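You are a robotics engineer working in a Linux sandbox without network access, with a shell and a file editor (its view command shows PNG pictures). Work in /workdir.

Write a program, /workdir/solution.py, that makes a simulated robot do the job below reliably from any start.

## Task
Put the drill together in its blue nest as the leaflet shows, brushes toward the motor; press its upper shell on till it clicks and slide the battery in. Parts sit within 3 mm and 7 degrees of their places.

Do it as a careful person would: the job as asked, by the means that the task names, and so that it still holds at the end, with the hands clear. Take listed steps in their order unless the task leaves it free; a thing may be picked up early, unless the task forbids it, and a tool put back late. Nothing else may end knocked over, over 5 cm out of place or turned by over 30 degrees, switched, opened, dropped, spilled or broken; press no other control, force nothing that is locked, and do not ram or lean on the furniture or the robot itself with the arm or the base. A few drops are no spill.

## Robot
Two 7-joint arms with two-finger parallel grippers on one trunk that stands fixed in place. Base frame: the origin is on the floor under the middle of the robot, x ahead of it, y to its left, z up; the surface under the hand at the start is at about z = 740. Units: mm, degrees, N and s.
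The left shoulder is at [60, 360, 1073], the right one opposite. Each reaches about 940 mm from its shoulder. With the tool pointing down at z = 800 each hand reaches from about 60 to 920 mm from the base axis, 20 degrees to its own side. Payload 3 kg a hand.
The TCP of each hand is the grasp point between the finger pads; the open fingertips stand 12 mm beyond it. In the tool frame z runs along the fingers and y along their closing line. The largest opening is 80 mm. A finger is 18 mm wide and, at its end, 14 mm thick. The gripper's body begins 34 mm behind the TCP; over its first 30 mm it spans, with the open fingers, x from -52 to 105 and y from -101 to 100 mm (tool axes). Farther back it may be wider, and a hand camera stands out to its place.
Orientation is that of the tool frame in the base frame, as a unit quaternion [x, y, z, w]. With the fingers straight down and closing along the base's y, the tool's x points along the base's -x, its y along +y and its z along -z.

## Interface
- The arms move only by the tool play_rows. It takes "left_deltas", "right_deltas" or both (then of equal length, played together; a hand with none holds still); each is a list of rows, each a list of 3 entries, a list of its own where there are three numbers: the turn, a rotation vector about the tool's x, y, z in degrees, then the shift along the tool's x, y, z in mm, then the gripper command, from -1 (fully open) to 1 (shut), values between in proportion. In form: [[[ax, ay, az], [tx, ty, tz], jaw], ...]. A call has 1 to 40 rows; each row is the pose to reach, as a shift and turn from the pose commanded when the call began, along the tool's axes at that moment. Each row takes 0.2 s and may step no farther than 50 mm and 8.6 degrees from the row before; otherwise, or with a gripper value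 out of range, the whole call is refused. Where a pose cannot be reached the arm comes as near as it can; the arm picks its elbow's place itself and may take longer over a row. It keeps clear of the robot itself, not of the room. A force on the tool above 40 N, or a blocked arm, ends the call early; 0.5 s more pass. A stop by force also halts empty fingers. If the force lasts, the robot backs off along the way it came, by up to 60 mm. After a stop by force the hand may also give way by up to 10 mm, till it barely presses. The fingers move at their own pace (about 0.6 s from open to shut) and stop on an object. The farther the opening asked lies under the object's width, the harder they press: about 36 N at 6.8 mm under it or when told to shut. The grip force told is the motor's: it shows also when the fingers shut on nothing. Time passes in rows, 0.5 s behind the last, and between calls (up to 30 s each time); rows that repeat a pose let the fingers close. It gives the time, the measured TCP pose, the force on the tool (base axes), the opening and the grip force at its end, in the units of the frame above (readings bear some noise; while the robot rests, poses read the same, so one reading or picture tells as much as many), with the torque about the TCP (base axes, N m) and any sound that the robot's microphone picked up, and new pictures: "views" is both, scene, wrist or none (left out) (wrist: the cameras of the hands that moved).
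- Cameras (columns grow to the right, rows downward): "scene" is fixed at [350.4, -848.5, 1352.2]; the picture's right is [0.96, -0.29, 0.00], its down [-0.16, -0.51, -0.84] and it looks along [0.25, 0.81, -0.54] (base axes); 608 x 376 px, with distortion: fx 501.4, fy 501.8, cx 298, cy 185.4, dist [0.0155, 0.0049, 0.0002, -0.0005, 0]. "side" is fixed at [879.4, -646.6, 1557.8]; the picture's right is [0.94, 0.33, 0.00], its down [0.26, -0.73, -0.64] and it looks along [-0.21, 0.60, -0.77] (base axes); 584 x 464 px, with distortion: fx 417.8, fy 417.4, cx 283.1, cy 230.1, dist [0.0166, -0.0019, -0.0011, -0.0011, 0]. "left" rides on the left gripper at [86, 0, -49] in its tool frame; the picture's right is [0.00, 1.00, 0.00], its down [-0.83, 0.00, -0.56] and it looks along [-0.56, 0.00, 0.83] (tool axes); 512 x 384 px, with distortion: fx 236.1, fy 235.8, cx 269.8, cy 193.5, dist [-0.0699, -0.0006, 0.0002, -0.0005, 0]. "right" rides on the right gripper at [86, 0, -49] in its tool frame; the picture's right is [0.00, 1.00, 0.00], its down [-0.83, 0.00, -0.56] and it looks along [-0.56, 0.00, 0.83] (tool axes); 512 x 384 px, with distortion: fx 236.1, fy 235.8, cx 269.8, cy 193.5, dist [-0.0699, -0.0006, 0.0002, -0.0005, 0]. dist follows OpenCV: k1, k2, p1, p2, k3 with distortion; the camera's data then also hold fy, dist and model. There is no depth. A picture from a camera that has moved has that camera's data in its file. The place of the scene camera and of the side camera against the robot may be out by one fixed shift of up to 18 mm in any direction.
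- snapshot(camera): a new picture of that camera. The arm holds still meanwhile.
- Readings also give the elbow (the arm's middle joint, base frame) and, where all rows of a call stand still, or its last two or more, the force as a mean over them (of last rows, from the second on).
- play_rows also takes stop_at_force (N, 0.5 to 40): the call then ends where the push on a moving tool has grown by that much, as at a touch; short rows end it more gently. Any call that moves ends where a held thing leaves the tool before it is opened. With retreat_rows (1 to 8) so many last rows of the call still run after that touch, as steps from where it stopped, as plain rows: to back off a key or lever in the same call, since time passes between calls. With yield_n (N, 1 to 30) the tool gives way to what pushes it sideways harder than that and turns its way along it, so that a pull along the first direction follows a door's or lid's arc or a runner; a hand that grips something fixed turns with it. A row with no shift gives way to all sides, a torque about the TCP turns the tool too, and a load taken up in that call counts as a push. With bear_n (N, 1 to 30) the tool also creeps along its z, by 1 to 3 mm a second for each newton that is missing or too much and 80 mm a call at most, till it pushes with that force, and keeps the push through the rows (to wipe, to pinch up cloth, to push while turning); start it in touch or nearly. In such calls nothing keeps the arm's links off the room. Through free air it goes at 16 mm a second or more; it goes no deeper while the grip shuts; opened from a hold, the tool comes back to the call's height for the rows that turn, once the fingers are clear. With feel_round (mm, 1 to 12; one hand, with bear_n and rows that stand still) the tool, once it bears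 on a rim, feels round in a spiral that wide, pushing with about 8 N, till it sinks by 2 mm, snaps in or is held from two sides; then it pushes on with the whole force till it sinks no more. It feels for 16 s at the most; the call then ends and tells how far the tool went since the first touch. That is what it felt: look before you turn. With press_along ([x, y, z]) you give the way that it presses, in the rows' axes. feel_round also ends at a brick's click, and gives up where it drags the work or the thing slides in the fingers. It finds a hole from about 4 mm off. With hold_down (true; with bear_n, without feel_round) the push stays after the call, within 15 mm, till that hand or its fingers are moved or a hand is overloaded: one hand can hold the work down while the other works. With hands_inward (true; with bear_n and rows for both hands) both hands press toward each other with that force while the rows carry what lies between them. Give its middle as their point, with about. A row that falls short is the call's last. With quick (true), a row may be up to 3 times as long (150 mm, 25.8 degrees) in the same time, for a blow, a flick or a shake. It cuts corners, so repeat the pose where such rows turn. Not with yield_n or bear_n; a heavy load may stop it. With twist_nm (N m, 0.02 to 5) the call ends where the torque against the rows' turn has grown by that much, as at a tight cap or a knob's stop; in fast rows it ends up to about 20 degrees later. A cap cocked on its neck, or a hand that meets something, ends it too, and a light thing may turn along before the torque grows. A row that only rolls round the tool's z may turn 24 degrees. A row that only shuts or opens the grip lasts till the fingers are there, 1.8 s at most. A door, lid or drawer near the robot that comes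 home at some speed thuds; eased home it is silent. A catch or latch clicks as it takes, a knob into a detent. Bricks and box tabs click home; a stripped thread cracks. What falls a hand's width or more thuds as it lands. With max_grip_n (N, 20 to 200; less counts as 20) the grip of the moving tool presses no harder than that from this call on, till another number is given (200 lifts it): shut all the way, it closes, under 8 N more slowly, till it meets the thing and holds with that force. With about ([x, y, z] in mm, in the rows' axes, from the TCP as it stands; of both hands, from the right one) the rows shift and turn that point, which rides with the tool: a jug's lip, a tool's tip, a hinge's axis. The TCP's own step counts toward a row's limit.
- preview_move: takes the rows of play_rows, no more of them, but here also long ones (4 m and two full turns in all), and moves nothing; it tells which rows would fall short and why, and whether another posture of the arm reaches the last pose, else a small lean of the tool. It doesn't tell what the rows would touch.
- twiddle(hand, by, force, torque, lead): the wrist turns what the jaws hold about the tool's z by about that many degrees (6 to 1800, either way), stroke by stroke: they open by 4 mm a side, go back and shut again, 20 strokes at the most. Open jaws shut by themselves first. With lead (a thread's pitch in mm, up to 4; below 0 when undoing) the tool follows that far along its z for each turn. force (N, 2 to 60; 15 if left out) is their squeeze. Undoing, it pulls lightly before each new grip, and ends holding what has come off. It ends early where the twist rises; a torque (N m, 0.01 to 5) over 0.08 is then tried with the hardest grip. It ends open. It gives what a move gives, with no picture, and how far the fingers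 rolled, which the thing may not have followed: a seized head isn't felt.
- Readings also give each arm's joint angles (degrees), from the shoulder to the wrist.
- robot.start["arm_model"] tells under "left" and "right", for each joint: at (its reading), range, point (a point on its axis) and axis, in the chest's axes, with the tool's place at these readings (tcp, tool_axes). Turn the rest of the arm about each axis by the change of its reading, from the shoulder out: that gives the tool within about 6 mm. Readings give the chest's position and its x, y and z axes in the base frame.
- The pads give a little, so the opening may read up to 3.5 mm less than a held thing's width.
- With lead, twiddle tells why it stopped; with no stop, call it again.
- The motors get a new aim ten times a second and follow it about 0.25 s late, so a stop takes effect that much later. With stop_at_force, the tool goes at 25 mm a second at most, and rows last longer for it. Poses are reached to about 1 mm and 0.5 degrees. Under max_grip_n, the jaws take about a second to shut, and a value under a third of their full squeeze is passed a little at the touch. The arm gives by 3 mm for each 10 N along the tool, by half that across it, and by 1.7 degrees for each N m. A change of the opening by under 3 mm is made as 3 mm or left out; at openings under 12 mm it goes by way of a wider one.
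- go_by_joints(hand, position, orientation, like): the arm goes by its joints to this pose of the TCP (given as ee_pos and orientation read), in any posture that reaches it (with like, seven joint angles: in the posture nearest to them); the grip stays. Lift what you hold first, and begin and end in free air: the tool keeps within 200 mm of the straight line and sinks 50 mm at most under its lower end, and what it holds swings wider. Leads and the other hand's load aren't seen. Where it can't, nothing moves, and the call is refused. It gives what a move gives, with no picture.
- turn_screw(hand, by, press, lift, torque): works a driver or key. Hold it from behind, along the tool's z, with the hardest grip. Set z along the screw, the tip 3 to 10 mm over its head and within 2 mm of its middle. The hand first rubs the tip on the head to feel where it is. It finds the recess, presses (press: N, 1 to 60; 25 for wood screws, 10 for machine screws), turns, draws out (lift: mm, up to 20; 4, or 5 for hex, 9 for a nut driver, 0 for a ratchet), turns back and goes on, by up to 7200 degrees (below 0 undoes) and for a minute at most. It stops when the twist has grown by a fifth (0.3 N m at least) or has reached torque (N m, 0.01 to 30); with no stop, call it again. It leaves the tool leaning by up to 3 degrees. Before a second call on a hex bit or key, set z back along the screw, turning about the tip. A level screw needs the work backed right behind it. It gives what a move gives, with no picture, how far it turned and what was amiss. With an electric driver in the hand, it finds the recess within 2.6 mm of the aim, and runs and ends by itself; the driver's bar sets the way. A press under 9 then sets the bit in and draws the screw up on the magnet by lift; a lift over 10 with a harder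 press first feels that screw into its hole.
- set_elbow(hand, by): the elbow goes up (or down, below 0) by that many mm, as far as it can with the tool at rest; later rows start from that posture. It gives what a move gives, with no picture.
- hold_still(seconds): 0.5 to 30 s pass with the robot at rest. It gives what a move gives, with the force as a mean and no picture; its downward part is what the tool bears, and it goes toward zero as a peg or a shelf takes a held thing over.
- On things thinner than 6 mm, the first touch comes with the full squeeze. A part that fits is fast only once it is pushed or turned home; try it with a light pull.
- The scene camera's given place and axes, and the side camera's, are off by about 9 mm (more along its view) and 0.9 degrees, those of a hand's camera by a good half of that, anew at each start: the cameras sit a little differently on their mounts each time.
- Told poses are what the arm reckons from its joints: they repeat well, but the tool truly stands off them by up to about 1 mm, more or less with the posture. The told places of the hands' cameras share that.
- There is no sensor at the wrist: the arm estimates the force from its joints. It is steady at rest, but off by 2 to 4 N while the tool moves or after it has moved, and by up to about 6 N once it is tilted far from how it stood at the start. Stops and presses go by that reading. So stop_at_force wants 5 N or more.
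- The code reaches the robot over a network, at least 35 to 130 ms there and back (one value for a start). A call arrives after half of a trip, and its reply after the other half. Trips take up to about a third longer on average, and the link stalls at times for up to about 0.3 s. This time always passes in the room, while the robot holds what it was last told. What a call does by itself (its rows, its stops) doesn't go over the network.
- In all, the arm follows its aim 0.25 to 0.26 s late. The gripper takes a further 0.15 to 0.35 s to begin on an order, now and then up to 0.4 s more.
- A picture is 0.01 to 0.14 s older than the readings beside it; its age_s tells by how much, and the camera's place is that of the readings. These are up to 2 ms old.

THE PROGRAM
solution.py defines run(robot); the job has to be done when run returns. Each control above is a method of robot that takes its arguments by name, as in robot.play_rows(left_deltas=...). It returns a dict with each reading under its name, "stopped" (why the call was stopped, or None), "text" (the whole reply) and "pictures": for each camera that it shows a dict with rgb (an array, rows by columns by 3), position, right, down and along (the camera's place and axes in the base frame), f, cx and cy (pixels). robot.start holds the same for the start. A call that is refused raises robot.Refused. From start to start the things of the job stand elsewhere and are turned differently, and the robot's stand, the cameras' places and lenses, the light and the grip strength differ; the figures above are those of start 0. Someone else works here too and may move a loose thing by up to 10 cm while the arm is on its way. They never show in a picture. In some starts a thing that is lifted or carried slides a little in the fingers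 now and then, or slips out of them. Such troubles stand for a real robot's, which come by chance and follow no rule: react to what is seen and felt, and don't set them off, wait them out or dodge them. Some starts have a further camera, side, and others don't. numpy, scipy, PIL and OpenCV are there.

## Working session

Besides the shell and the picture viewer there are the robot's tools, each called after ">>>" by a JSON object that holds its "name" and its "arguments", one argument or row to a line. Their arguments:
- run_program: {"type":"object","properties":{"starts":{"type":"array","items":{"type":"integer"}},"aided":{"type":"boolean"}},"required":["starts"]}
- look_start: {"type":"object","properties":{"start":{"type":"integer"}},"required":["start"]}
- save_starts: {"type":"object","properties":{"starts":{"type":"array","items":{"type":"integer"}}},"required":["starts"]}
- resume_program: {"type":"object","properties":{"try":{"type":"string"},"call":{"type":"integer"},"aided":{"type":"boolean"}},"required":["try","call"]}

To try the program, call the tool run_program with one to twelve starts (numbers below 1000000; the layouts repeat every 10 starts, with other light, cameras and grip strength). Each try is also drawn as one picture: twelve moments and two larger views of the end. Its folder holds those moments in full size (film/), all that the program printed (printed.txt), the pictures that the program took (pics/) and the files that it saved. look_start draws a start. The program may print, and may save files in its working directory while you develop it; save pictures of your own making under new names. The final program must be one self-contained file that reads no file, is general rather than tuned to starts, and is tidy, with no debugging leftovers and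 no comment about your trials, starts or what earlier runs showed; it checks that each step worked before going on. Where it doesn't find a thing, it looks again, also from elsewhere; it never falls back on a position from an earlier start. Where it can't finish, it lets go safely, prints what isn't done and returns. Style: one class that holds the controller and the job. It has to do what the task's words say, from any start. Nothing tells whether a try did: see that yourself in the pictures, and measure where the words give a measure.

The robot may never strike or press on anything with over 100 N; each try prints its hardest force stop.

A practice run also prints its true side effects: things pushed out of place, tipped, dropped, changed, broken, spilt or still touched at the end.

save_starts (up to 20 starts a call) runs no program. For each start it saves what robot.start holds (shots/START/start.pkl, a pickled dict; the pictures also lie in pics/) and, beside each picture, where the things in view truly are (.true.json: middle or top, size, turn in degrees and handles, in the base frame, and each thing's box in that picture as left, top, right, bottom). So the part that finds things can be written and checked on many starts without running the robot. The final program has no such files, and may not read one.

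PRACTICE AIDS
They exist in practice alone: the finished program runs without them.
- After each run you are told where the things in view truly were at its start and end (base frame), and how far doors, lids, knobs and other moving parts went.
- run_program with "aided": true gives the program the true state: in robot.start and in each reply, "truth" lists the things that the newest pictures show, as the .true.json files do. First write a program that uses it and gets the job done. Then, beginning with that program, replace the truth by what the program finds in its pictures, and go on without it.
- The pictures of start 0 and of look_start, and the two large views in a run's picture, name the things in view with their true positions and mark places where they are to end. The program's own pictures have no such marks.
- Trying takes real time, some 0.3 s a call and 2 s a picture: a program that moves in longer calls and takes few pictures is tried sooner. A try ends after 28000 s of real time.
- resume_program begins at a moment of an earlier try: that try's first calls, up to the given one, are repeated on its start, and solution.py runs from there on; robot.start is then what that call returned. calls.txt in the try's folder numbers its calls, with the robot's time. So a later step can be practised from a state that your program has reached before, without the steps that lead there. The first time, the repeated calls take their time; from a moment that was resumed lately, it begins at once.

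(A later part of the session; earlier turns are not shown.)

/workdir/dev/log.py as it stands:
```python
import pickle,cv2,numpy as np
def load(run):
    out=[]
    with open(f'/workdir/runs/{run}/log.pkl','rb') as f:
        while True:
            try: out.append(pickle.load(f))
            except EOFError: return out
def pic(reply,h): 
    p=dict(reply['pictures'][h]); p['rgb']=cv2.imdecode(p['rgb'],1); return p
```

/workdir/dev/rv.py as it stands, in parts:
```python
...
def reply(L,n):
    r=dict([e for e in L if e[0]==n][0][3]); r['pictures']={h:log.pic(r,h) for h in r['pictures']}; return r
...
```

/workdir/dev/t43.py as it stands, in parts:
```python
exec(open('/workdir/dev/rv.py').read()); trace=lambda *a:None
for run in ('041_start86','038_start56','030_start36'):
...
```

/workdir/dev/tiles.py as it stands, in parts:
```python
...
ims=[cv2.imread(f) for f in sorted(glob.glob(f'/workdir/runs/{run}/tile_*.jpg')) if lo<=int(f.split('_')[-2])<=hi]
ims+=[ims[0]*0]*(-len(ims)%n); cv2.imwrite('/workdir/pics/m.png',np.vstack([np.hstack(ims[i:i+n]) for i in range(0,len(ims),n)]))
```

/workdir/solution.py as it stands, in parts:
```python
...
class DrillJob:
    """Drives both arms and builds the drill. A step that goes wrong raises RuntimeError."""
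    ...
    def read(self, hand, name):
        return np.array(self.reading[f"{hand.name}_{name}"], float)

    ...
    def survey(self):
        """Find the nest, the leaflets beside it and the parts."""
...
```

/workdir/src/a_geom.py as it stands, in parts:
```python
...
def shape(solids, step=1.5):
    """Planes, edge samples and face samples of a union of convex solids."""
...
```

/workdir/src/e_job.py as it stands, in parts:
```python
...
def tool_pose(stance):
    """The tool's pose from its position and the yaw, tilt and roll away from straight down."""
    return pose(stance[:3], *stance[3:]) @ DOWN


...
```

```bash
cd /workdir; cat dev/wrap.py; cat dev/exp_far.py; cat dev/build.py
```

```text
# ================================================================ development only
import pickle, time, os, sys, traceback
np.set_printoptions(suppress=True, linewidth=200, precision=1)
DEV = Record(calls=0, tiles=[], t0=time.time(), quiet=False, pics=0, offline=False, time=0, truth={})
def _f(v, n=1): return '[' + ' '.join(('%.' + str(n) + 'f') % x for x in np.ravel(v)) + ']'
def _rgb(v): return np.clip(v.image[:, :, ::-1] * 150, 0, 255).astype(np.uint8)
def _overlay(it, v, scene, text, n=200, dots=True):
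    c = middle(it); half = max(it.shape.radius * 1.15, 26)
    d = unit(c - v.pose[:3, 3]); r = unit(np.cross(v.pose[:3, 1], d)); dn = np.cross(d, r); g = np.mgrid[-1:1:n * 1j, -1:1:n * 1j] * half
    im = cv2.remap(_rgb(v), project(v, c + g[1][..., None] * r + g[0][..., None] * dn).astype(np.float32), None, cv2.INTER_CUBIC)
    if dots:
        e = outline(it, v.pose[:3, 3], [it] + scene + v.near); q = e.points - v.pose[:3, 3]; q = q / (q @ d)[:, None] * length(c - v.pose[:3, 3])
        for a, b in zip(q @ r, q @ dn): cv2.circle(im, (int((a / half + 1) * (n - 1) * 2), int((b / half + 1) * (n - 1) * 2)), 2, (0, 255, 0), -1, cv2.LINE_AA, 2)
    cv2.putText(im, text, (2, 12), 0, .4, (0, 0, 255), 1)
    return im
def _tile(it, views, job, text):
    for v in views:
        cv2.imwrite('tile_%03d_%03d.jpg' % (DEV.calls, DEV.pics), _overlay(it, v, [o for o in job.around(it) if o.shape is not it.shape], '%d %s' % (DEV.calls, text))); DEV.pics += 1
def trace(what, *a):
    p = lambda *x: print('#%d' % DEV.calls, *x, flush=True)
    if what == 'play':
        hand, options, miss, r = a; n = hand.name
        extra = r['text'] if DEV.text else ''
        sound = ['HEARD ' + str(r['heard'])] if r.get('heard') else []
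        p('  .', n[0], _f(r[n + '_ee_pos']), 'miss', _f(miss), 'F', _f(r[n + '_ft_force']), 'gap', r[n + '_finger_gap'], r[n + '_grasp_force'], options or '', (r['stopped'] or '').split('; the commanded')[0].replace('the force on the tool changed by as much as was asked', 'touch'), *sound, *[k + ': ' + str(r[k])[:150] for k in r if 'reach' in k or 'short' in k])
    elif what == 'calib':
        hand, job, support, shift = a
        p('calib', hand.name, 'shift', _f(shift), 'support %.2f' % support, _f(six(hand.camera @ inverse(hand.mount))), 'nest', _f(job.shell.pose[:3, 3]), '%.2f' % heading(job.shell.pose), 'cpu %.0f' % time.process_time())
    elif what == 'found':
        part, it = a
        p('found', part.kind.name, it and (_f(middle(it), 0), round(heading(it.pose)), round(it.score, 2)))
    elif what == 'examined':
        part, it, views, job = a
        if it:
            p('EXAMINED', part.kind.name, _f(middle(it), 0), 'up', _f(it.pose[2, :3], 2), 'yaw %.0f score %.2f' % (heading(it.pose), it.score), 'truth', [(t['centre'], t['yaw'], t['tilt']) for n, t in DEV.truth.values() if NAMES.get(t['name']) == part.kind.name and n > DEV.calls - 6], 'cpu %.0f' % time.process_time())
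            _tile(it, views[:2], job, 'examined')
    elif what == 'recognise':
        part, found, newest = a
        p('  recognise', part.kind.name, [it and round(it.score, 2) for it in found], 'newest', newest and round(newest, 2))
    elif what == 'fit':
        tag, it, views, fit, job, delta = a
        p('  fit', tag, 'support %.2f' % fit, 'delta', _f(delta, 2))
        if tag != 'shell' and len(views) < 3: _tile(it, views, job, tag)
    elif what == 'plan':
        plan, job = a
        p('PLAN', plan.part.kind.name, plan.hand.name, 'cost %.0f' % plan.cost, 'at', _f(job.stance(plan.hand, plan.start @ plan.reach), 0), 'w %.0f %.0f' % (plan.grip.width, plan.gap), plan.base.kind.name if plan.base else '', '' if plan.final else 'to ' + _f(job.stance(plan.hand, plan.goal @ plan.grip.tool), 0), 'cpu %.0f t %.0f' % (time.process_time(), DEV.time))
    elif what == 'checkpoint':
        job = a[0]
        if job.parts[-3].home: judge(job)
        robot, job.robot = job.robot, None
        for it in job.parts: it.shape.templates.clear()
        for h in job.hands: h.__dict__.pop('first_view', None)
        marks = [it.kind.mark for it in job.parts]
        for it in job.parts: it.kind.mark = None
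        pickle.dump((DEV.calls, job.__dict__), open('state_%03d.pkl' % DEV.calls, 'wb')); job.robot = robot
        for it, m in zip(job.parts, marks): it.kind.mark = m
    else:
        p(what, *[_f(x, 2) if isinstance(x, np.ndarray) else x for x in a])
DEV.text = False
class Logged:
    def __init__(self, robot):
        self.robot, self.start, self.Refused = robot, robot.start, robot.Refused
        self.file = open('log.pkl', 'wb'); self.keep('start', {}, robot.start)
    def keep(self, name, args, reply):
        reply = dict(reply)
        reply['pictures'] = {k: dict(v, rgb=cv2.imencode('.png', v['rgb'])[1]) for k, v in (reply.get('pictures') or {}).items()}
        pickle.dump((DEV.calls, name, args, reply), self.file); self.file.flush()
    def __getattr__(self, name):
        def call(**args):
            DEV.calls += 1
            reply = getattr(self.robot, name)(**args); DEV.time = reply.get('time', DEV.time)
            for t in reply.get('truth') or []:
                if ('lever' in t['name'] or 'clip' in t['name']) and t['tilt'] != DEV.truth.get(t['name'] + '0', (0, {'tilt': 0}))[1]['tilt']: print('#%d TILT' % DEV.calls, t['name'], t['tilt'], 't', DEV.time)
            for t in reply.get('truth') or []: DEV.truth[t['name'] + str(int(t['centre'][0] > 700) * ('brush' in t['name']))] = (DEV.calls, t)
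            self.keep(name, args, reply); return reply
        return call
def truths(*names):
    for k, (n, t) in DEV.truth.items():
        if not names or any(x in k for x in names): print('#%d truth' % n, k, t['centre'], 'yaw', t['yaw'], 'tilt', t['tilt'], t['foot_top_z'])
def run(robot):
    if not RESUME: job = DrillJob(Logged(robot))
    else:
        job = DrillJob.__new__(DrillJob); job.robot = Logged(robot)
        DEV.calls, state = pickle.load(open(RESUME, 'rb')); state.pop('robot'); job.__dict__.update(state)
        for it, fresh in zip(job.parts, [Record(kind=k, seat=s) for k in kinds() for s in k.seats]): it.kind, it.shape, it.seat, it.tries = fresh.kind, fresh.kind.shape, fresh.seat, 0
        for it in [job.table, job.shell, job.plate] + job.cards: it.lost = False
        job.survey = lambda: None
    real, sys.stdout = sys.stdout, open('trace.txt', 'w')
    try: experiment(job) if 'experiment' in globals() else job.run()
    finally: sys.stdout.flush(); sys.stdout = real
    print(*[l for l in open('trace.txt') if l.startswith(('Setback', 'Not done', 'The drill'))][-8:], sep='', end='')
    print('cpu %.0f real %.0f robot %.0f calls %d' % (time.process_time(), time.time() - DEV.t0, DEV.time, DEV.calls))
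NAMES={'brass brush holder':'brush holder','dust filter':'dust filter','yellow reversing lever':'reversing lever','white work light':'work light','red speed slide':'speed slide','belt clip':'belt clip','drill motor':'motor','gear unit with chuck':'gear unit','grey terminal block':'terminal block','green control board':'control board','blue capacitor':'capacitor','trigger switch':'trigger switch','upper drill shell':'upper shell','drill battery':'battery'}
def judge(job, tag='JUDGE'):
    if not job.robot.start.get('truth'): return
    T = job.robot.robot.snapshot(camera='scene')['truth']; DEV.calls += 1
    top = [t for t in T if t['name'] == 'lower drill shell'] or [t for t in T if t['name'] == 'upper drill shell' and job.lid.home]
    if not top: return
    S = pose((*top[0]['centre'][:2], TABLE), top[0]['yaw'] * .5 + heading(job.shell.pose) * .5) @ pose((*-job.lid.shape.middle[:2], 0)); out = []
    for t in T:
        c = [(apply(inverse(S), t['centre']) - apply(p.seat, p.shape.middle), p) for p in job.parts if p.kind.name == NAMES.get(t['name']) and p.home]
        if c:
            e, p = min(c, key=lambda x: length(x[0])); s = p.kind.symmetry
            out.append('%s %s y%.0f t%s' % (p.kind.name[:7], _f(e), (t['yaw'] - heading(S @ p.seat) + s / 2) % s - s / 2, t['tilt']))
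    print(tag, ' | '.join(out))
def experiment(job):
    job.survey(); p = max(job.parts[:2], key=lambda p: middle(p)[0]); trace('checkpoint', job)
    for _ in range(6):
        p.tries += 1
        job.attempt(job.advance, p)
        if middle(p)[0] < 600: break
    job.park(job.hands[1]); job.park(job.hands[0])
import sys,glob,re
src='\n'.join(open(f).read() for f in sorted(glob.glob('/workdir/src/[a-e]_*.py')))
if len(sys.argv)>1 and sys.argv[1]=='final':
    src=''.join(l for l in src.splitlines(True) if not l.rstrip().endswith('# dev'))
else:
    src+=open('/workdir/dev/wrap.py').read()+'RESUME = %r\n'%(sys.argv[1] if len(sys.argv)>1 and sys.argv[1]!='-' else None)
if len(sys.argv)>2: src+=open(sys.argv[2]).read()
open('/workdir/solution.py','w').write(src); compile(src,'solution.py','exec'); print(len(src.splitlines()),'lines')
```

```bash
cd /workdir; export OMP_NUM_THREADS=1 OPENBLAS_NUM_THREADS=1; python3 dev/build.py final; awk 'length>120' solution.py | head; grep -n "trace\|# dev" solution.py; cp solution.py /tmp/final_v8.py; rm -rf /tmp/src_v8; cp -r src /tmp/src_v8; python3 -m pyflakes solution.py 2>&1 | head
cat > dev/t44.py <<'E'
exec(open('/workdir/dev/rv.py').read()); trace=lambda *a:None
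import cProfile,pstats
run='042_start86'; L=log.load(run)
class Rep:
    def __init__(s): s.n=0; s.start=reply(L,0); s.Refused=KeyError
    def __getattr__(s,name):
        def call(**a):
            s.n+=1; return reply(L,s.n)
        return call
job=DrillJob(Rep())
cProfile.run('job.survey()','/tmp/prof'); pstats.Stats('/tmp/prof').sort_stats('cumtime').print_stats(22)
E
timeout 550 python3 dev/t44.py 2>&1 | cut -c1-130 | tail -32
```

```text
1829 lines
865:        if len(rivals) < alike and all(np.trace(turn.T @ other) < 2.4 for other in rivals):
python3.13: No module named pyflakes
Sat Dec 26 03:06:14 2026    /tmp/prof

         11443225 function calls (11443217 primitive calls) in 96.295 seconds

   Ordered by: cumulative time
   List reduced from 375 to 22 due to restriction <22>

   ncalls  tottime  percall  cumtime  percall filename:lineno(function)
        1    0.000    0.000   96.295   96.295 {built-in method builtins.exec}
        1    0.001    0.001   96.295   96.295 <string>:1(<module>)
        1    0.001    0.001   96.294   96.294 <string>:337(survey)
        1    0.021    0.021   78.337   78.337 <string>:352(find_parts)
       19    0.010    0.001   78.292    4.121 <string>:200(identify)
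       18    0.007    0.000   76.781    4.266 <string>:382(search)
     8181   37.260    0.005   75.218    0.009 <string>:115(scores)
     4469    0.113    0.000   67.894    0.015 {built-in method builtins.sum}
     1839    0.374    0.000   67.015    0.036 <string>:157(matches)
     9715    0.126    0.000   62.833    0.006 <string>:169(<genexpr>)
   108744    1.694    0.000   21.691    0.000 <string>:92(template)
     3150    1.008    0.000   19.660    0.006 <string>:63(outline)
    11570   10.928    0.001   18.813    0.002 <string>:223(cast)
        2    0.000    0.000   14.850    7.425 <string>:321(calibrate_hand)
      148    0.047    0.000   11.235    0.076 <string>:176(polish)
     1030    0.467    0.000   10.296    0.010 <string>:85(profiles)
     9450    0.098    0.000   10.216    0.001 <string>:74(<genexpr>)
        2    0.020    0.010    8.920    4.460 <string>:248(rough_shift)
    43804    3.497    0.000    7.165    0.000 <string>:48(flat_index)
      150    0.042    0.000    6.730    0.045 <string>:136(refine)
   446057    5.604    0.000    5.604    0.000 {method 'reduce' of 'numpy.ufunc' objects}
```

>>> {"name": "run_program", "arguments": {
  "starts": [76,77,78,79,90,91]
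}}

```text
start 76: the program ran to its end; ended at 924 s after 418 calls; force stops 0; side effects: none; picture: runs/043_start76/film.png
truly, at the start (base frame, mm): gear unit with chuck middle [768.0, 188.0, 760.0], turned -89.0 degrees; drill motor middle [594.0, 199.0, 758.0], turned 61.0 degrees; brass brush holder middle [752.0, -161.0, 752.0], turned 18.0 degrees; brass brush holder middle [922.0, 159.0, 752.0], turned -159.0 degrees; dust filter middle [667.0, 192.0, 753.0], turned -162.0 degrees; red speed slide middle [458.0, -82.0, 751.0], turned 169.0 degrees; white work light middle [419.0, -42.0, 751.0], turned 56.0 degrees; yellow reversing lever middle [770.0, -88.0, 751.0], turned -140.0 degrees; belt clip middle [535.0, 177.0, 751.0], turned 96.0 degrees; trigger switch middle [413.0, 136.0, 756.0], turned -144.0 degrees; blue capacitor middle [554.0, -221.0, 755.0], turned -149.0 degrees; green control board middle [655.0, 75.0, 756.0], turned 82.0 degrees; grey terminal block middle [641.0, -223.0, 755.0], turned -105.0 degrees; drill battery middle [418.0, -159.0, 764.0], turned 117.0 degrees; upper drill shell middle [595.0, -366.0, 752.0], turned 70.0 degrees; lower drill shell middle [637.0, -84.0, 758.0], turned -90.0 degrees
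truly, at the end (base frame, mm): gear unit with chuck middle [700.0, -8.0, 770.0], turned -90.0 degrees; drill motor middle [699.0, -105.0, 770.0], turned -89.0 degrees; brass brush holder middle [714.0, -124.0, 770.0], turned 90.0 degrees; brass brush holder middle [685.0, -124.0, 770.0], turned -90.0 degrees; dust filter middle [699.0, -145.0, 770.0], turned 90.0 degrees; red speed slide middle [728.0, -42.0, 770.0], turned -90.0 degrees; white work light middle [672.0, -31.0, 770.0], turned 90.0 degrees; yellow reversing lever middle [658.0, -66.0, 769.0], turned 10.0 degrees; belt clip middle [580.0, -134.0, 770.0], turned -170.0 degrees; trigger switch middle [640.0, -85.0, 770.0], turned -80.0 degrees; blue capacitor middle [619.0, -101.0, 769.0], turned 153.0 degrees; green control board middle [604.0, -103.0, 770.0], turned -80.0 degrees; grey terminal block middle [592.0, -105.0, 769.0], turned -80.0 degrees; drill battery middle [549.0, -113.0, 770.0], turned -80.0 degrees; upper drill shell middle [638.0, -83.0, 782.0], turned -90.0 degrees
Setback: the brush holder stands otherwise than it seemed.
Setback: the brush holder stands otherwise than it seemed.
Setback: the brush holder stands otherwise than it seemed.
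The drill is together.

start 77: the program ran to its end; ended at 954 s after 396 calls; force stops 0; side effects: none; picture: runs/043_start77/film.png
truly, at the start (base frame, mm): gear unit with chuck middle [765.0, 269.0, 760.0], turned -80.0 degrees; drill motor middle [799.0, 61.0, 758.0], turned -114.0 degrees; brass brush holder middle [571.0, 312.0, 752.0], turned 81.0 degrees; brass brush holder middle [416.0, 52.0, 752.0], turned 46.0 degrees; dust filter middle [482.0, 196.0, 753.0], turned 17.0 degrees; red speed slide middle [481.0, 87.0, 751.0], turned 60.0 degrees; white work light middle [434.0, 139.0, 751.0], turned 141.0 degrees; yellow reversing lever middle [527.0, 249.0, 751.0], turned 1.0 degrees; belt clip middle [696.0, 353.0, 751.0], turned -119.0 degrees; trigger switch middle [689.0, 254.0, 756.0], turned 165.0 degrees; blue capacitor middle [830.0, 252.0, 755.0], turned 41.0 degrees; green control board middle [434.0, -118.0, 756.0], turned 140.0 degrees; grey terminal block middle [721.0, -125.0, 755.0], turned -3.0 degrees; drill battery middle [555.0, -244.0, 764.0], turned 169.0 degrees; upper drill shell middle [712.0, -265.0, 752.0], turned 21.0 degrees; grey grip sleeve middle [666.0, -430.0, 765.0], turned -90.0 degrees
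truly, at the end (base frame, mm): gear unit with chuck middle [699.0, 92.0, 770.0], turned -90.0 degrees; drill motor middle [699.0, -6.0, 770.0], turned -89.0 degrees; brass brush holder middle [685.0, -25.0, 770.0], turned -90.0 degrees; dust filter middle [700.0, -46.0, 770.0], turned -90.0 degrees; red speed slide middle [728.0, 57.0, 770.0], turned -90.0 degrees; white work light middle [672.0, 66.0, 770.0], turned 90.0 degrees; yellow reversing lever middle [658.0, 32.0, 769.0], turned 10.0 degrees; belt clip middle [581.0, -35.0, 770.0], turned -170.0 degrees; trigger switch middle [640.0, 13.0, 770.0], turned -80.0 degrees; blue capacitor middle [619.0, -3.0, 769.0], turned -122.0 degrees; green control board middle [604.0, -6.0, 770.0], turned 100.0 degrees; grey terminal block middle [591.0, -7.0, 769.0], turned -80.0 degrees; drill battery middle [549.0, -14.0, 770.0], turned -80.0 degrees; upper drill shell middle [638.0, 16.0, 782.0], turned -90.0 degrees
Setback: the speed slide stands otherwise than it seemed.
Setback: the gear unit slipped out of the fingers.
The drill is together.

start 78: the program ran to its end; ended at 829 s after 383 calls; force stops 0; side effects: none; picture: runs/043_start78/film.png
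truly, at the start (base frame, mm): gear unit with chuck middle [817.0, 234.0, 760.0], turned -37.0 degrees; drill motor middle [759.0, 78.0, 758.0], turned 7.0 degrees; brass brush holder middle [766.0, -215.0, 752.0], turned -62.0 degrees; brass brush holder middle [605.0, 201.0, 752.0], turned -16.0 degrees; dust filter middle [659.0, 121.0, 753.0], turned 164.0 degrees; red speed slide middle [483.0, 87.0, 751.0], turned -174.0 degrees; white work light middle [788.0, 135.0, 751.0], turned -143.0 degrees; yellow reversing lever middle [417.0, 257.0, 751.0], turned 3.0 degrees; belt clip middle [470.0, 206.0, 751.0], turned -32.0 degrees; trigger switch middle [391.0, 82.0, 756.0], turned 33.0 degrees; blue capacitor middle [787.0, -23.0, 755.0], turned 55.0 degrees; green control board middle [699.0, -178.0, 756.0], turned 170.0 degrees; grey terminal block middle [718.0, -362.0, 755.0], turned 45.0 degrees; drill battery middle [437.0, -207.0, 764.0], turned 26.0 degrees; upper drill shell middle [588.0, -319.0, 752.0], turned 11.0 degrees; lower drill shell middle [637.0, -84.0, 758.0], turned -90.0 degrees
truly, at the end (base frame, mm): gear unit with chuck middle [699.0, -6.0, 770.0], turned -90.0 degrees; drill motor middle [700.0, -106.0, 770.0], turned -90.0 degrees; brass brush holder middle [714.0, -126.0, 770.0], turned 90.0 degrees; brass brush holder middle [686.0, -125.0, 770.0], turned -90.0 degrees; dust filter middle [700.0, -147.0, 770.0], turned -90.0 degrees; red speed slide middle [727.0, -43.0, 770.0], turned -90.0 degrees; white work light middle [672.0, -34.0, 770.0], turned 90.0 degrees; yellow reversing lever middle [659.0, -68.0, 769.0], turned 10.0 degrees; belt clip middle [581.0, -135.0, 770.0], turned -170.0 degrees; trigger switch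 middle [640.0, -87.0, 770.0], turned -80.0 degrees; blue capacitor middle [619.0, -103.0, 769.0], turned -112.0 degrees; green control board middle [604.0, -105.0, 770.0], turned 100.0 degrees; grey terminal block middle [592.0, -107.0, 769.0], turned 100.0 degrees; drill battery middle [549.0, -115.0, 770.0], turned -81.0 degrees; upper drill shell middle [638.0, -84.0, 782.0], turned -90.0 degrees
The drill is together.

start 79: the program ran to its end; ended at 1062 s after 431 calls; force stops 0; side effects: none; picture: runs/043_start79/film.png
truly, at the start (base frame, mm): gear unit with chuck middle [774.0, 172.0, 760.0], turned 85.0 degrees; drill motor middle [792.0, -4.0, 758.0], turned -92.0 degrees; brass brush holder middle [504.0, 129.0, 752.0], turned 70.0 degrees; brass brush holder middle [662.0, 237.0, 752.0], turned 33.0 degrees; dust filter middle [475.0, 175.0, 753.0], turned -52.0 degrees; red speed slide middle [759.0, 58.0, 751.0], turned -72.0 degrees; white work light middle [575.0, 171.0, 751.0], turned 147.0 degrees; yellow reversing lever middle [478.0, 254.0, 751.0], turned 107.0 degrees; belt clip middle [677.0, 143.0, 751.0], turned -143.0 degrees; trigger switch middle [419.0, 38.0, 756.0], turned -50.0 degrees; blue capacitor middle [660.0, -249.0, 755.0], turned -67.0 degrees; green control board middle [720.0, -247.0, 756.0], turned 160.0 degrees; grey terminal block middle [751.0, -23.0, 755.0], turned -80.0 degrees; drill battery middle [502.0, -312.0, 764.0], turned -35.0 degrees; upper drill shell middle [694.0, -393.0, 752.0], turned 104.0 degrees; lower drill shell middle [637.0, -84.0, 758.0], turned -90.0 degrees
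truly, at the end (base frame, mm): gear unit with chuck middle [700.0, -8.0, 770.0], turned -91.0 degrees; drill motor middle [699.0, -106.0, 770.0], turned -90.0 degrees; brass brush holder middle [714.0, -125.0, 770.0], turned 90.0 degrees; brass brush holder middle [685.0, -125.0, 770.0], turned -90.0 degrees; dust filter middle [700.0, -147.0, 770.0], turned -91.0 degrees; red speed slide middle [727.0, -43.0, 770.0], turned -90.0 degrees; white work light middle [673.0, -33.0, 770.0], turned 90.0 degrees; yellow reversing lever middle [658.0, -68.0, 769.0], turned 10.0 degrees; belt clip middle [581.0, -135.0, 770.0], turned -170.0 degrees; trigger switch middle [640.0, -86.0, 770.0], turned -81.0 degrees; blue capacitor middle [619.0, -102.0, 769.0], turned -148.0 degrees; green control board middle [604.0, -105.0, 770.0], turned 99.0 degrees; grey terminal block middle [592.0, -107.0, 769.0], turned -80.0 degrees; drill battery middle [549.0, -114.0, 770.0], turned -80.0 degrees; upper drill shell middle [638.0, -84.0, 782.0], turned -90.0 degrees
Setback: the brush holder stands otherwise than it seemed.
Setback: the work light is not where it was.
Setback: the trigger switch slipped out of the fingers.
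The drill is together.

start 90: the program ran to its end; ended at 1025 s after 430 calls; force stops 0; side effects: none; picture: runs/043_start90/film.png
truly, at the start (base frame, mm): gear unit with chuck middle [822.0, 246.0, 760.0], turned -173.0 degrees; drill motor middle [768.0, 60.0, 758.0], turned -46.0 degrees; brass brush holder middle [658.0, 156.0, 752.0], turned 26.0 degrees; brass brush holder middle [881.0, 162.0, 752.0], turned 150.0 degrees; dust filter middle [786.0, -42.0, 753.0], turned 67.0 degrees; red speed slide middle [469.0, 2.0, 751.0], turned -161.0 degrees; white work light middle [567.0, 199.0, 751.0], turned 72.0 degrees; yellow reversing lever middle [499.0, 133.0, 751.0], turned 116.0 degrees; belt clip middle [710.0, 128.0, 751.0], turned -167.0 degrees; trigger switch middle [501.0, 246.0, 756.0], turned 122.0 degrees; blue capacitor middle [615.0, 105.0, 755.0], turned -46.0 degrees; green control board middle [781.0, -105.0, 756.0], turned 65.0 degrees; grey terminal block middle [629.0, -236.0, 755.0], turned 25.0 degrees; drill battery middle [404.0, -141.0, 764.0], turned -146.0 degrees; upper drill shell middle [702.0, -358.0, 752.0], turned -6.0 degrees; lower drill shell middle [637.0, -84.0, 758.0], turned -90.0 degrees
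truly, at the end (base frame, mm): gear unit with chuck middle [700.0, -7.0, 770.0], turned -90.0 degrees; drill motor middle [700.0, -106.0, 770.0], turned -90.0 degrees; brass brush holder middle [686.0, -126.0, 770.0], turned -90.0 degrees; dust filter middle [700.0, -147.0, 770.0], turned 90.0 degrees; red speed slide middle [727.0, -44.0, 770.0], turned -90.0 degrees; white work light middle [672.0, -33.0, 770.0], turned 90.0 degrees; yellow reversing lever middle [658.0, -68.0, 769.0], turned 10.0 degrees; belt clip middle [581.0, -135.0, 770.0], turned -170.0 degrees; trigger switch middle [640.0, -86.0, 770.0], turned -80.0 degrees; blue capacitor middle [619.0, -103.0, 769.0], turned -144.0 degrees; green control board middle [604.0, -105.0, 770.0], turned -80.0 degrees; grey terminal block middle [592.0, -107.0, 769.0], turned 100.0 degrees; drill battery middle [549.0, -114.0, 770.0], turned -80.0 degrees; upper drill shell middle [638.0, -84.0, 782.0], turned -90.0 degrees
Setback: the brush holder stands otherwise than it seemed.
Setback: the brush holder stands otherwise than it seemed.
Setback: the motor is not where it was.
Setback: the battery is not where it was.
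The drill is together.

start 91: the program ran to its end; ended at 888 s after 394 calls; force stops 0; side effects: none; picture: runs/043_start91/film.png
truly, at the start (base frame, mm): gear unit with chuck middle [812.0, 172.0, 760.0], turned 37.0 degrees; drill motor middle [854.0, -47.0, 758.0], turned -84.0 degrees; brass brush holder middle [658.0, 97.0, 752.0], turned 88.0 degrees; brass brush holder middle [714.0, 54.0, 752.0], turned 149.0 degrees; dust filter middle [419.0, 7.0, 753.0], turned 9.0 degrees; red speed slide middle [522.0, 23.0, 751.0], turned -19.0 degrees; white work light middle [833.0, -127.0, 751.0], turned 156.0 degrees; yellow reversing lever middle [423.0, -46.0, 751.0], turned 20.0 degrees; belt clip middle [458.0, -222.0, 751.0], turned -54.0 degrees; trigger switch middle [615.0, 120.0, 756.0], turned -88.0 degrees; blue capacitor middle [724.0, 109.0, 755.0], turned 88.0 degrees; green control board middle [833.0, 86.0, 756.0], turned 57.0 degrees; grey terminal block middle [767.0, 78.0, 755.0], turned 39.0 degrees; drill battery middle [558.0, -303.0, 764.0], turned 57.0 degrees; upper drill shell middle [762.0, -393.0, 752.0], turned 96.0 degrees; lower drill shell middle [687.0, -134.0, 758.0], turned -90.0 degrees
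truly, at the end (base frame, mm): gear unit with chuck middle [751.0, -59.0, 770.0], turned -90.0 degrees; drill motor middle [750.0, -156.0, 770.0], turned -91.0 degrees; brass brush holder middle [735.0, -175.0, 770.0], turned -90.0 degrees; brass brush holder middle [764.0, -176.0, 770.0], turned 89.0 degrees; dust filter middle [749.0, -197.0, 770.0], turned -91.0 degrees; red speed slide middle [778.0, -94.0, 770.0], turned -91.0 degrees; white work light middle [722.0, -83.0, 770.0], turned 90.0 degrees; yellow reversing lever middle [708.0, -118.0, 769.0], turned 10.0 degrees; belt clip middle [631.0, -185.0, 770.0], turned -170.0 degrees; trigger switch middle [690.0, -136.0, 770.0], turned -81.0 degrees; blue capacitor middle [669.0, -152.0, 769.0], turned 21.0 degrees; green control board middle [654.0, -155.0, 770.0], turned -80.0 degrees; grey terminal block middle [641.0, -157.0, 769.0], turned -81.0 degrees; drill battery middle [599.0, -164.0, 770.0], turned -80.0 degrees; upper drill shell middle [687.0, -134.0, 782.0], turned -90.0 degrees
Setback: the gear unit is not where it was.
The drill is together.
```

View /workdir/runs/043_start77/film.png

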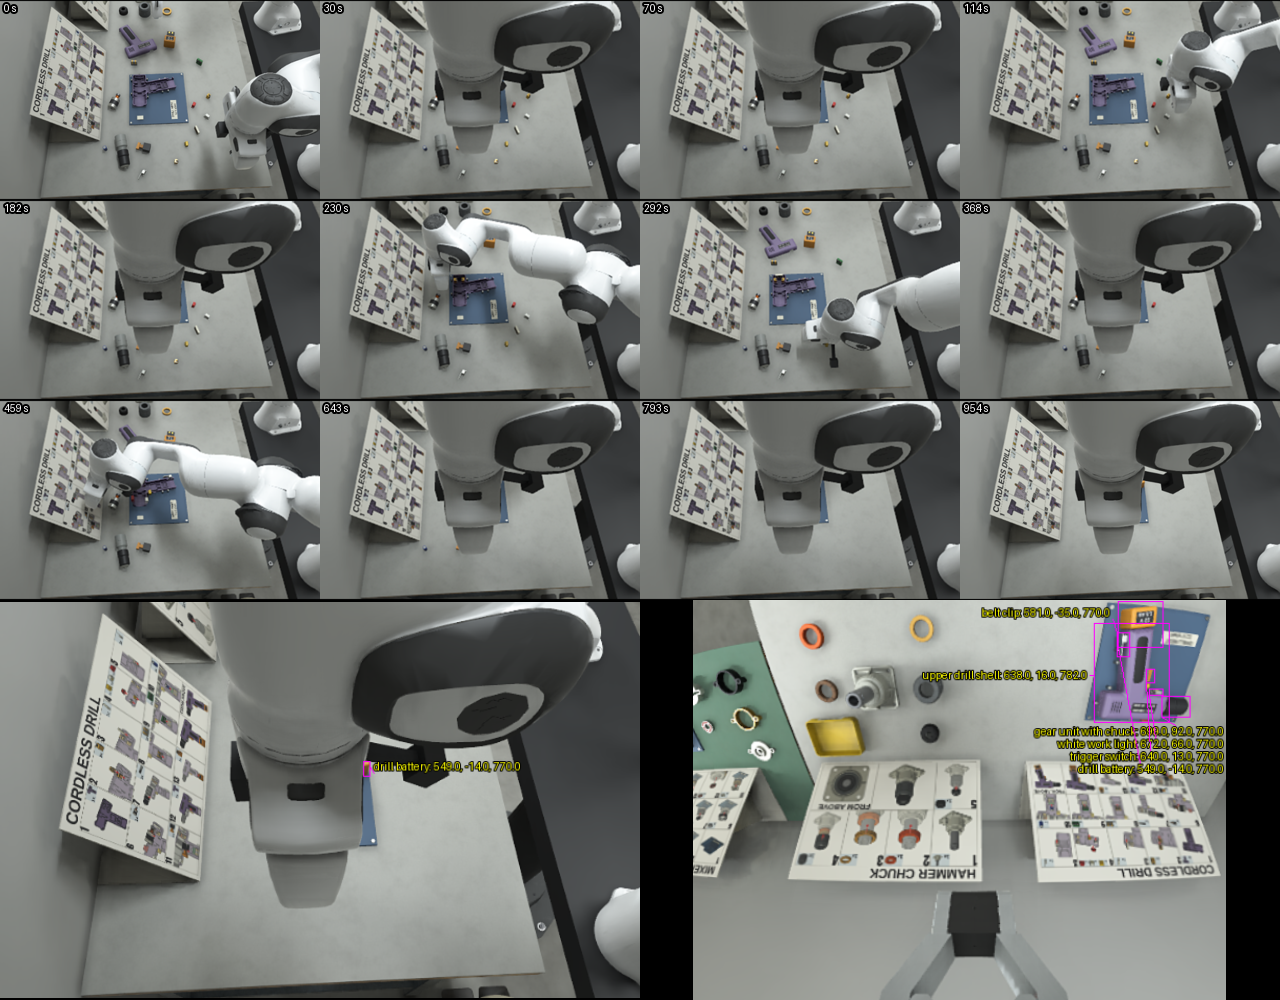

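```bash
cd /workdir; ls runs/043_start77; ls runs/043_start77/pics | tail -40 | tr '\n' ' '; ls runs/043_start77/film; tail -5 runs/043_start77/calls.txt | cut -c1-200
```

```text
calls.txt
film
film.png
pics
printed.txt
solution.py
380_right.json 380_right.png 381_right.json 381_right.png 382_right.json 382_right.png 383_right.json 383_right.png 387_right.json 387_right.png 388_right.json 388_right.png 395_right.json 395_right.png 397_right.json 397_right.png 400_right.json 400_right.png 401_right.json 401_right.png 402_right.json 402_right.png 403_right.json 403_right.png 404_right.json 404_right.png 405_right.json 405_right.png 408_right.json 408_right.png 410_right.json 410_right.png 419_right.json 419_right.png 421_right.json 421_right.png 422_right.json 422_right.png 434_left.json 434_left.png 00_0s.png
01_30s.png
02_70s.png
03_114s.png
04_182s.png
05_230s.png
06_292s.png
07_368s.png
08_459s.png
09_643s.png
10_793s.png
11_954s.png
392 946.4 s play_rows
393 947.2 s play_rows
394 948.6 s play_rows
395 951.3 s play_rows
396 953.6 s go_by_joints
```

```bash
cd /workdir; cat > dev/prelid.py <<'E'
# sheet of the last views of the open shell, and of the closed one, straightened to the shell's plane
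import sys,glob,json,cv2,numpy as np
def rect(f,c,z,half=(125,115),s=1.6):
    d=json.load(open(f[:-4]+'.json')); im=cv2.imread(f)
    u,v=np.meshgrid(np.arange(-half[0],half[0],1/s),np.arange(-half[1],half[1],1/s))
    P=np.stack([c[0]-v,c[1]-u,0*u+z],-1)-d['position']; L=P@np.array([d['right'],d['down'],d['along']]).T
    if L[...,2].min()<5: return None,0
    x,y=L[...,0]/L[...,2],L[...,1]/L[...,2]; r=x*x+y*y; k=1+d['dist'][0]*r+d['dist'][1]*r*r
    mx,my=x*k*d['f']+d['cx'],y*k*d['f']+d['cy']
    return cv2.remap(im,mx.astype(np.float32),my.astype(np.float32),cv2.INTER_CUBIC),((mx>0)&(mx<im.shape[1])&(my>0)&(my<im.shape[0])).mean()
run=sys.argv[1]; fs=sorted(glob.glob(f'/workdir/runs/{run}/pics/*.png'))
a,b=int(sys.argv[2]),int(sys.argv[3]); ims=[]
for f in fs[a:b]:
    im=cv2.resize(cv2.imread(f),(320,240)); cv2.putText(im,f[-14:],(2,12),0,.4,(0,0,255),1); ims.append(im)
ims+=[ims[0]*0]*(-len(ims)%4); cv2.imwrite('/workdir/pics/m.png',np.vstack([np.hstack(ims[i:i+4]) for i in range(0,len(ims),4)]))
E
python3 dev/prelid.py 043_start77 -30 -14
```

```text
(no output)
```

View /workdir/pics/m.png

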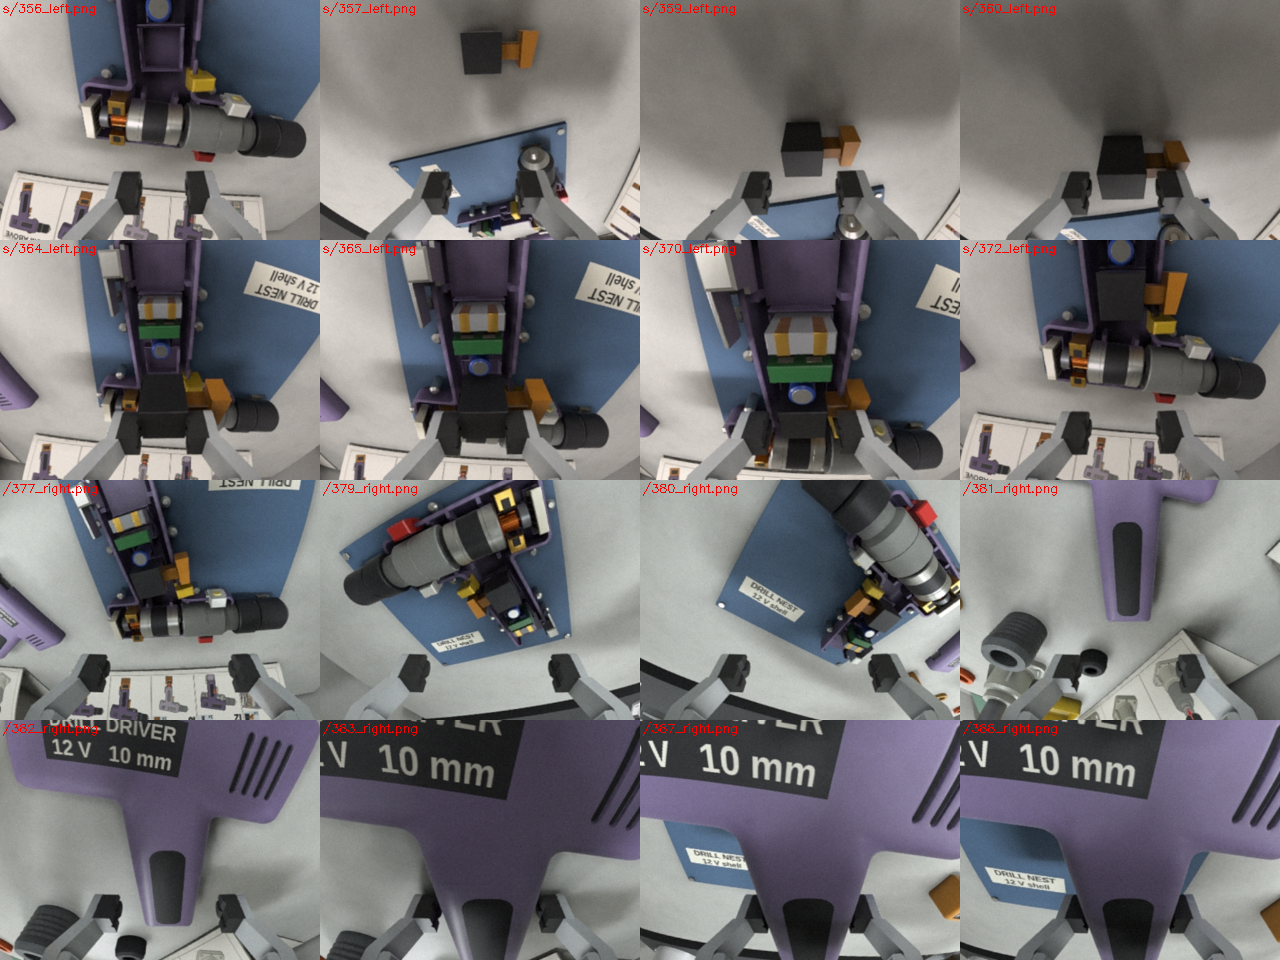

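```bash
cd /workdir; python3 dev/prelid.py 043_start90 -36 -20
```

```text
(no output)
```

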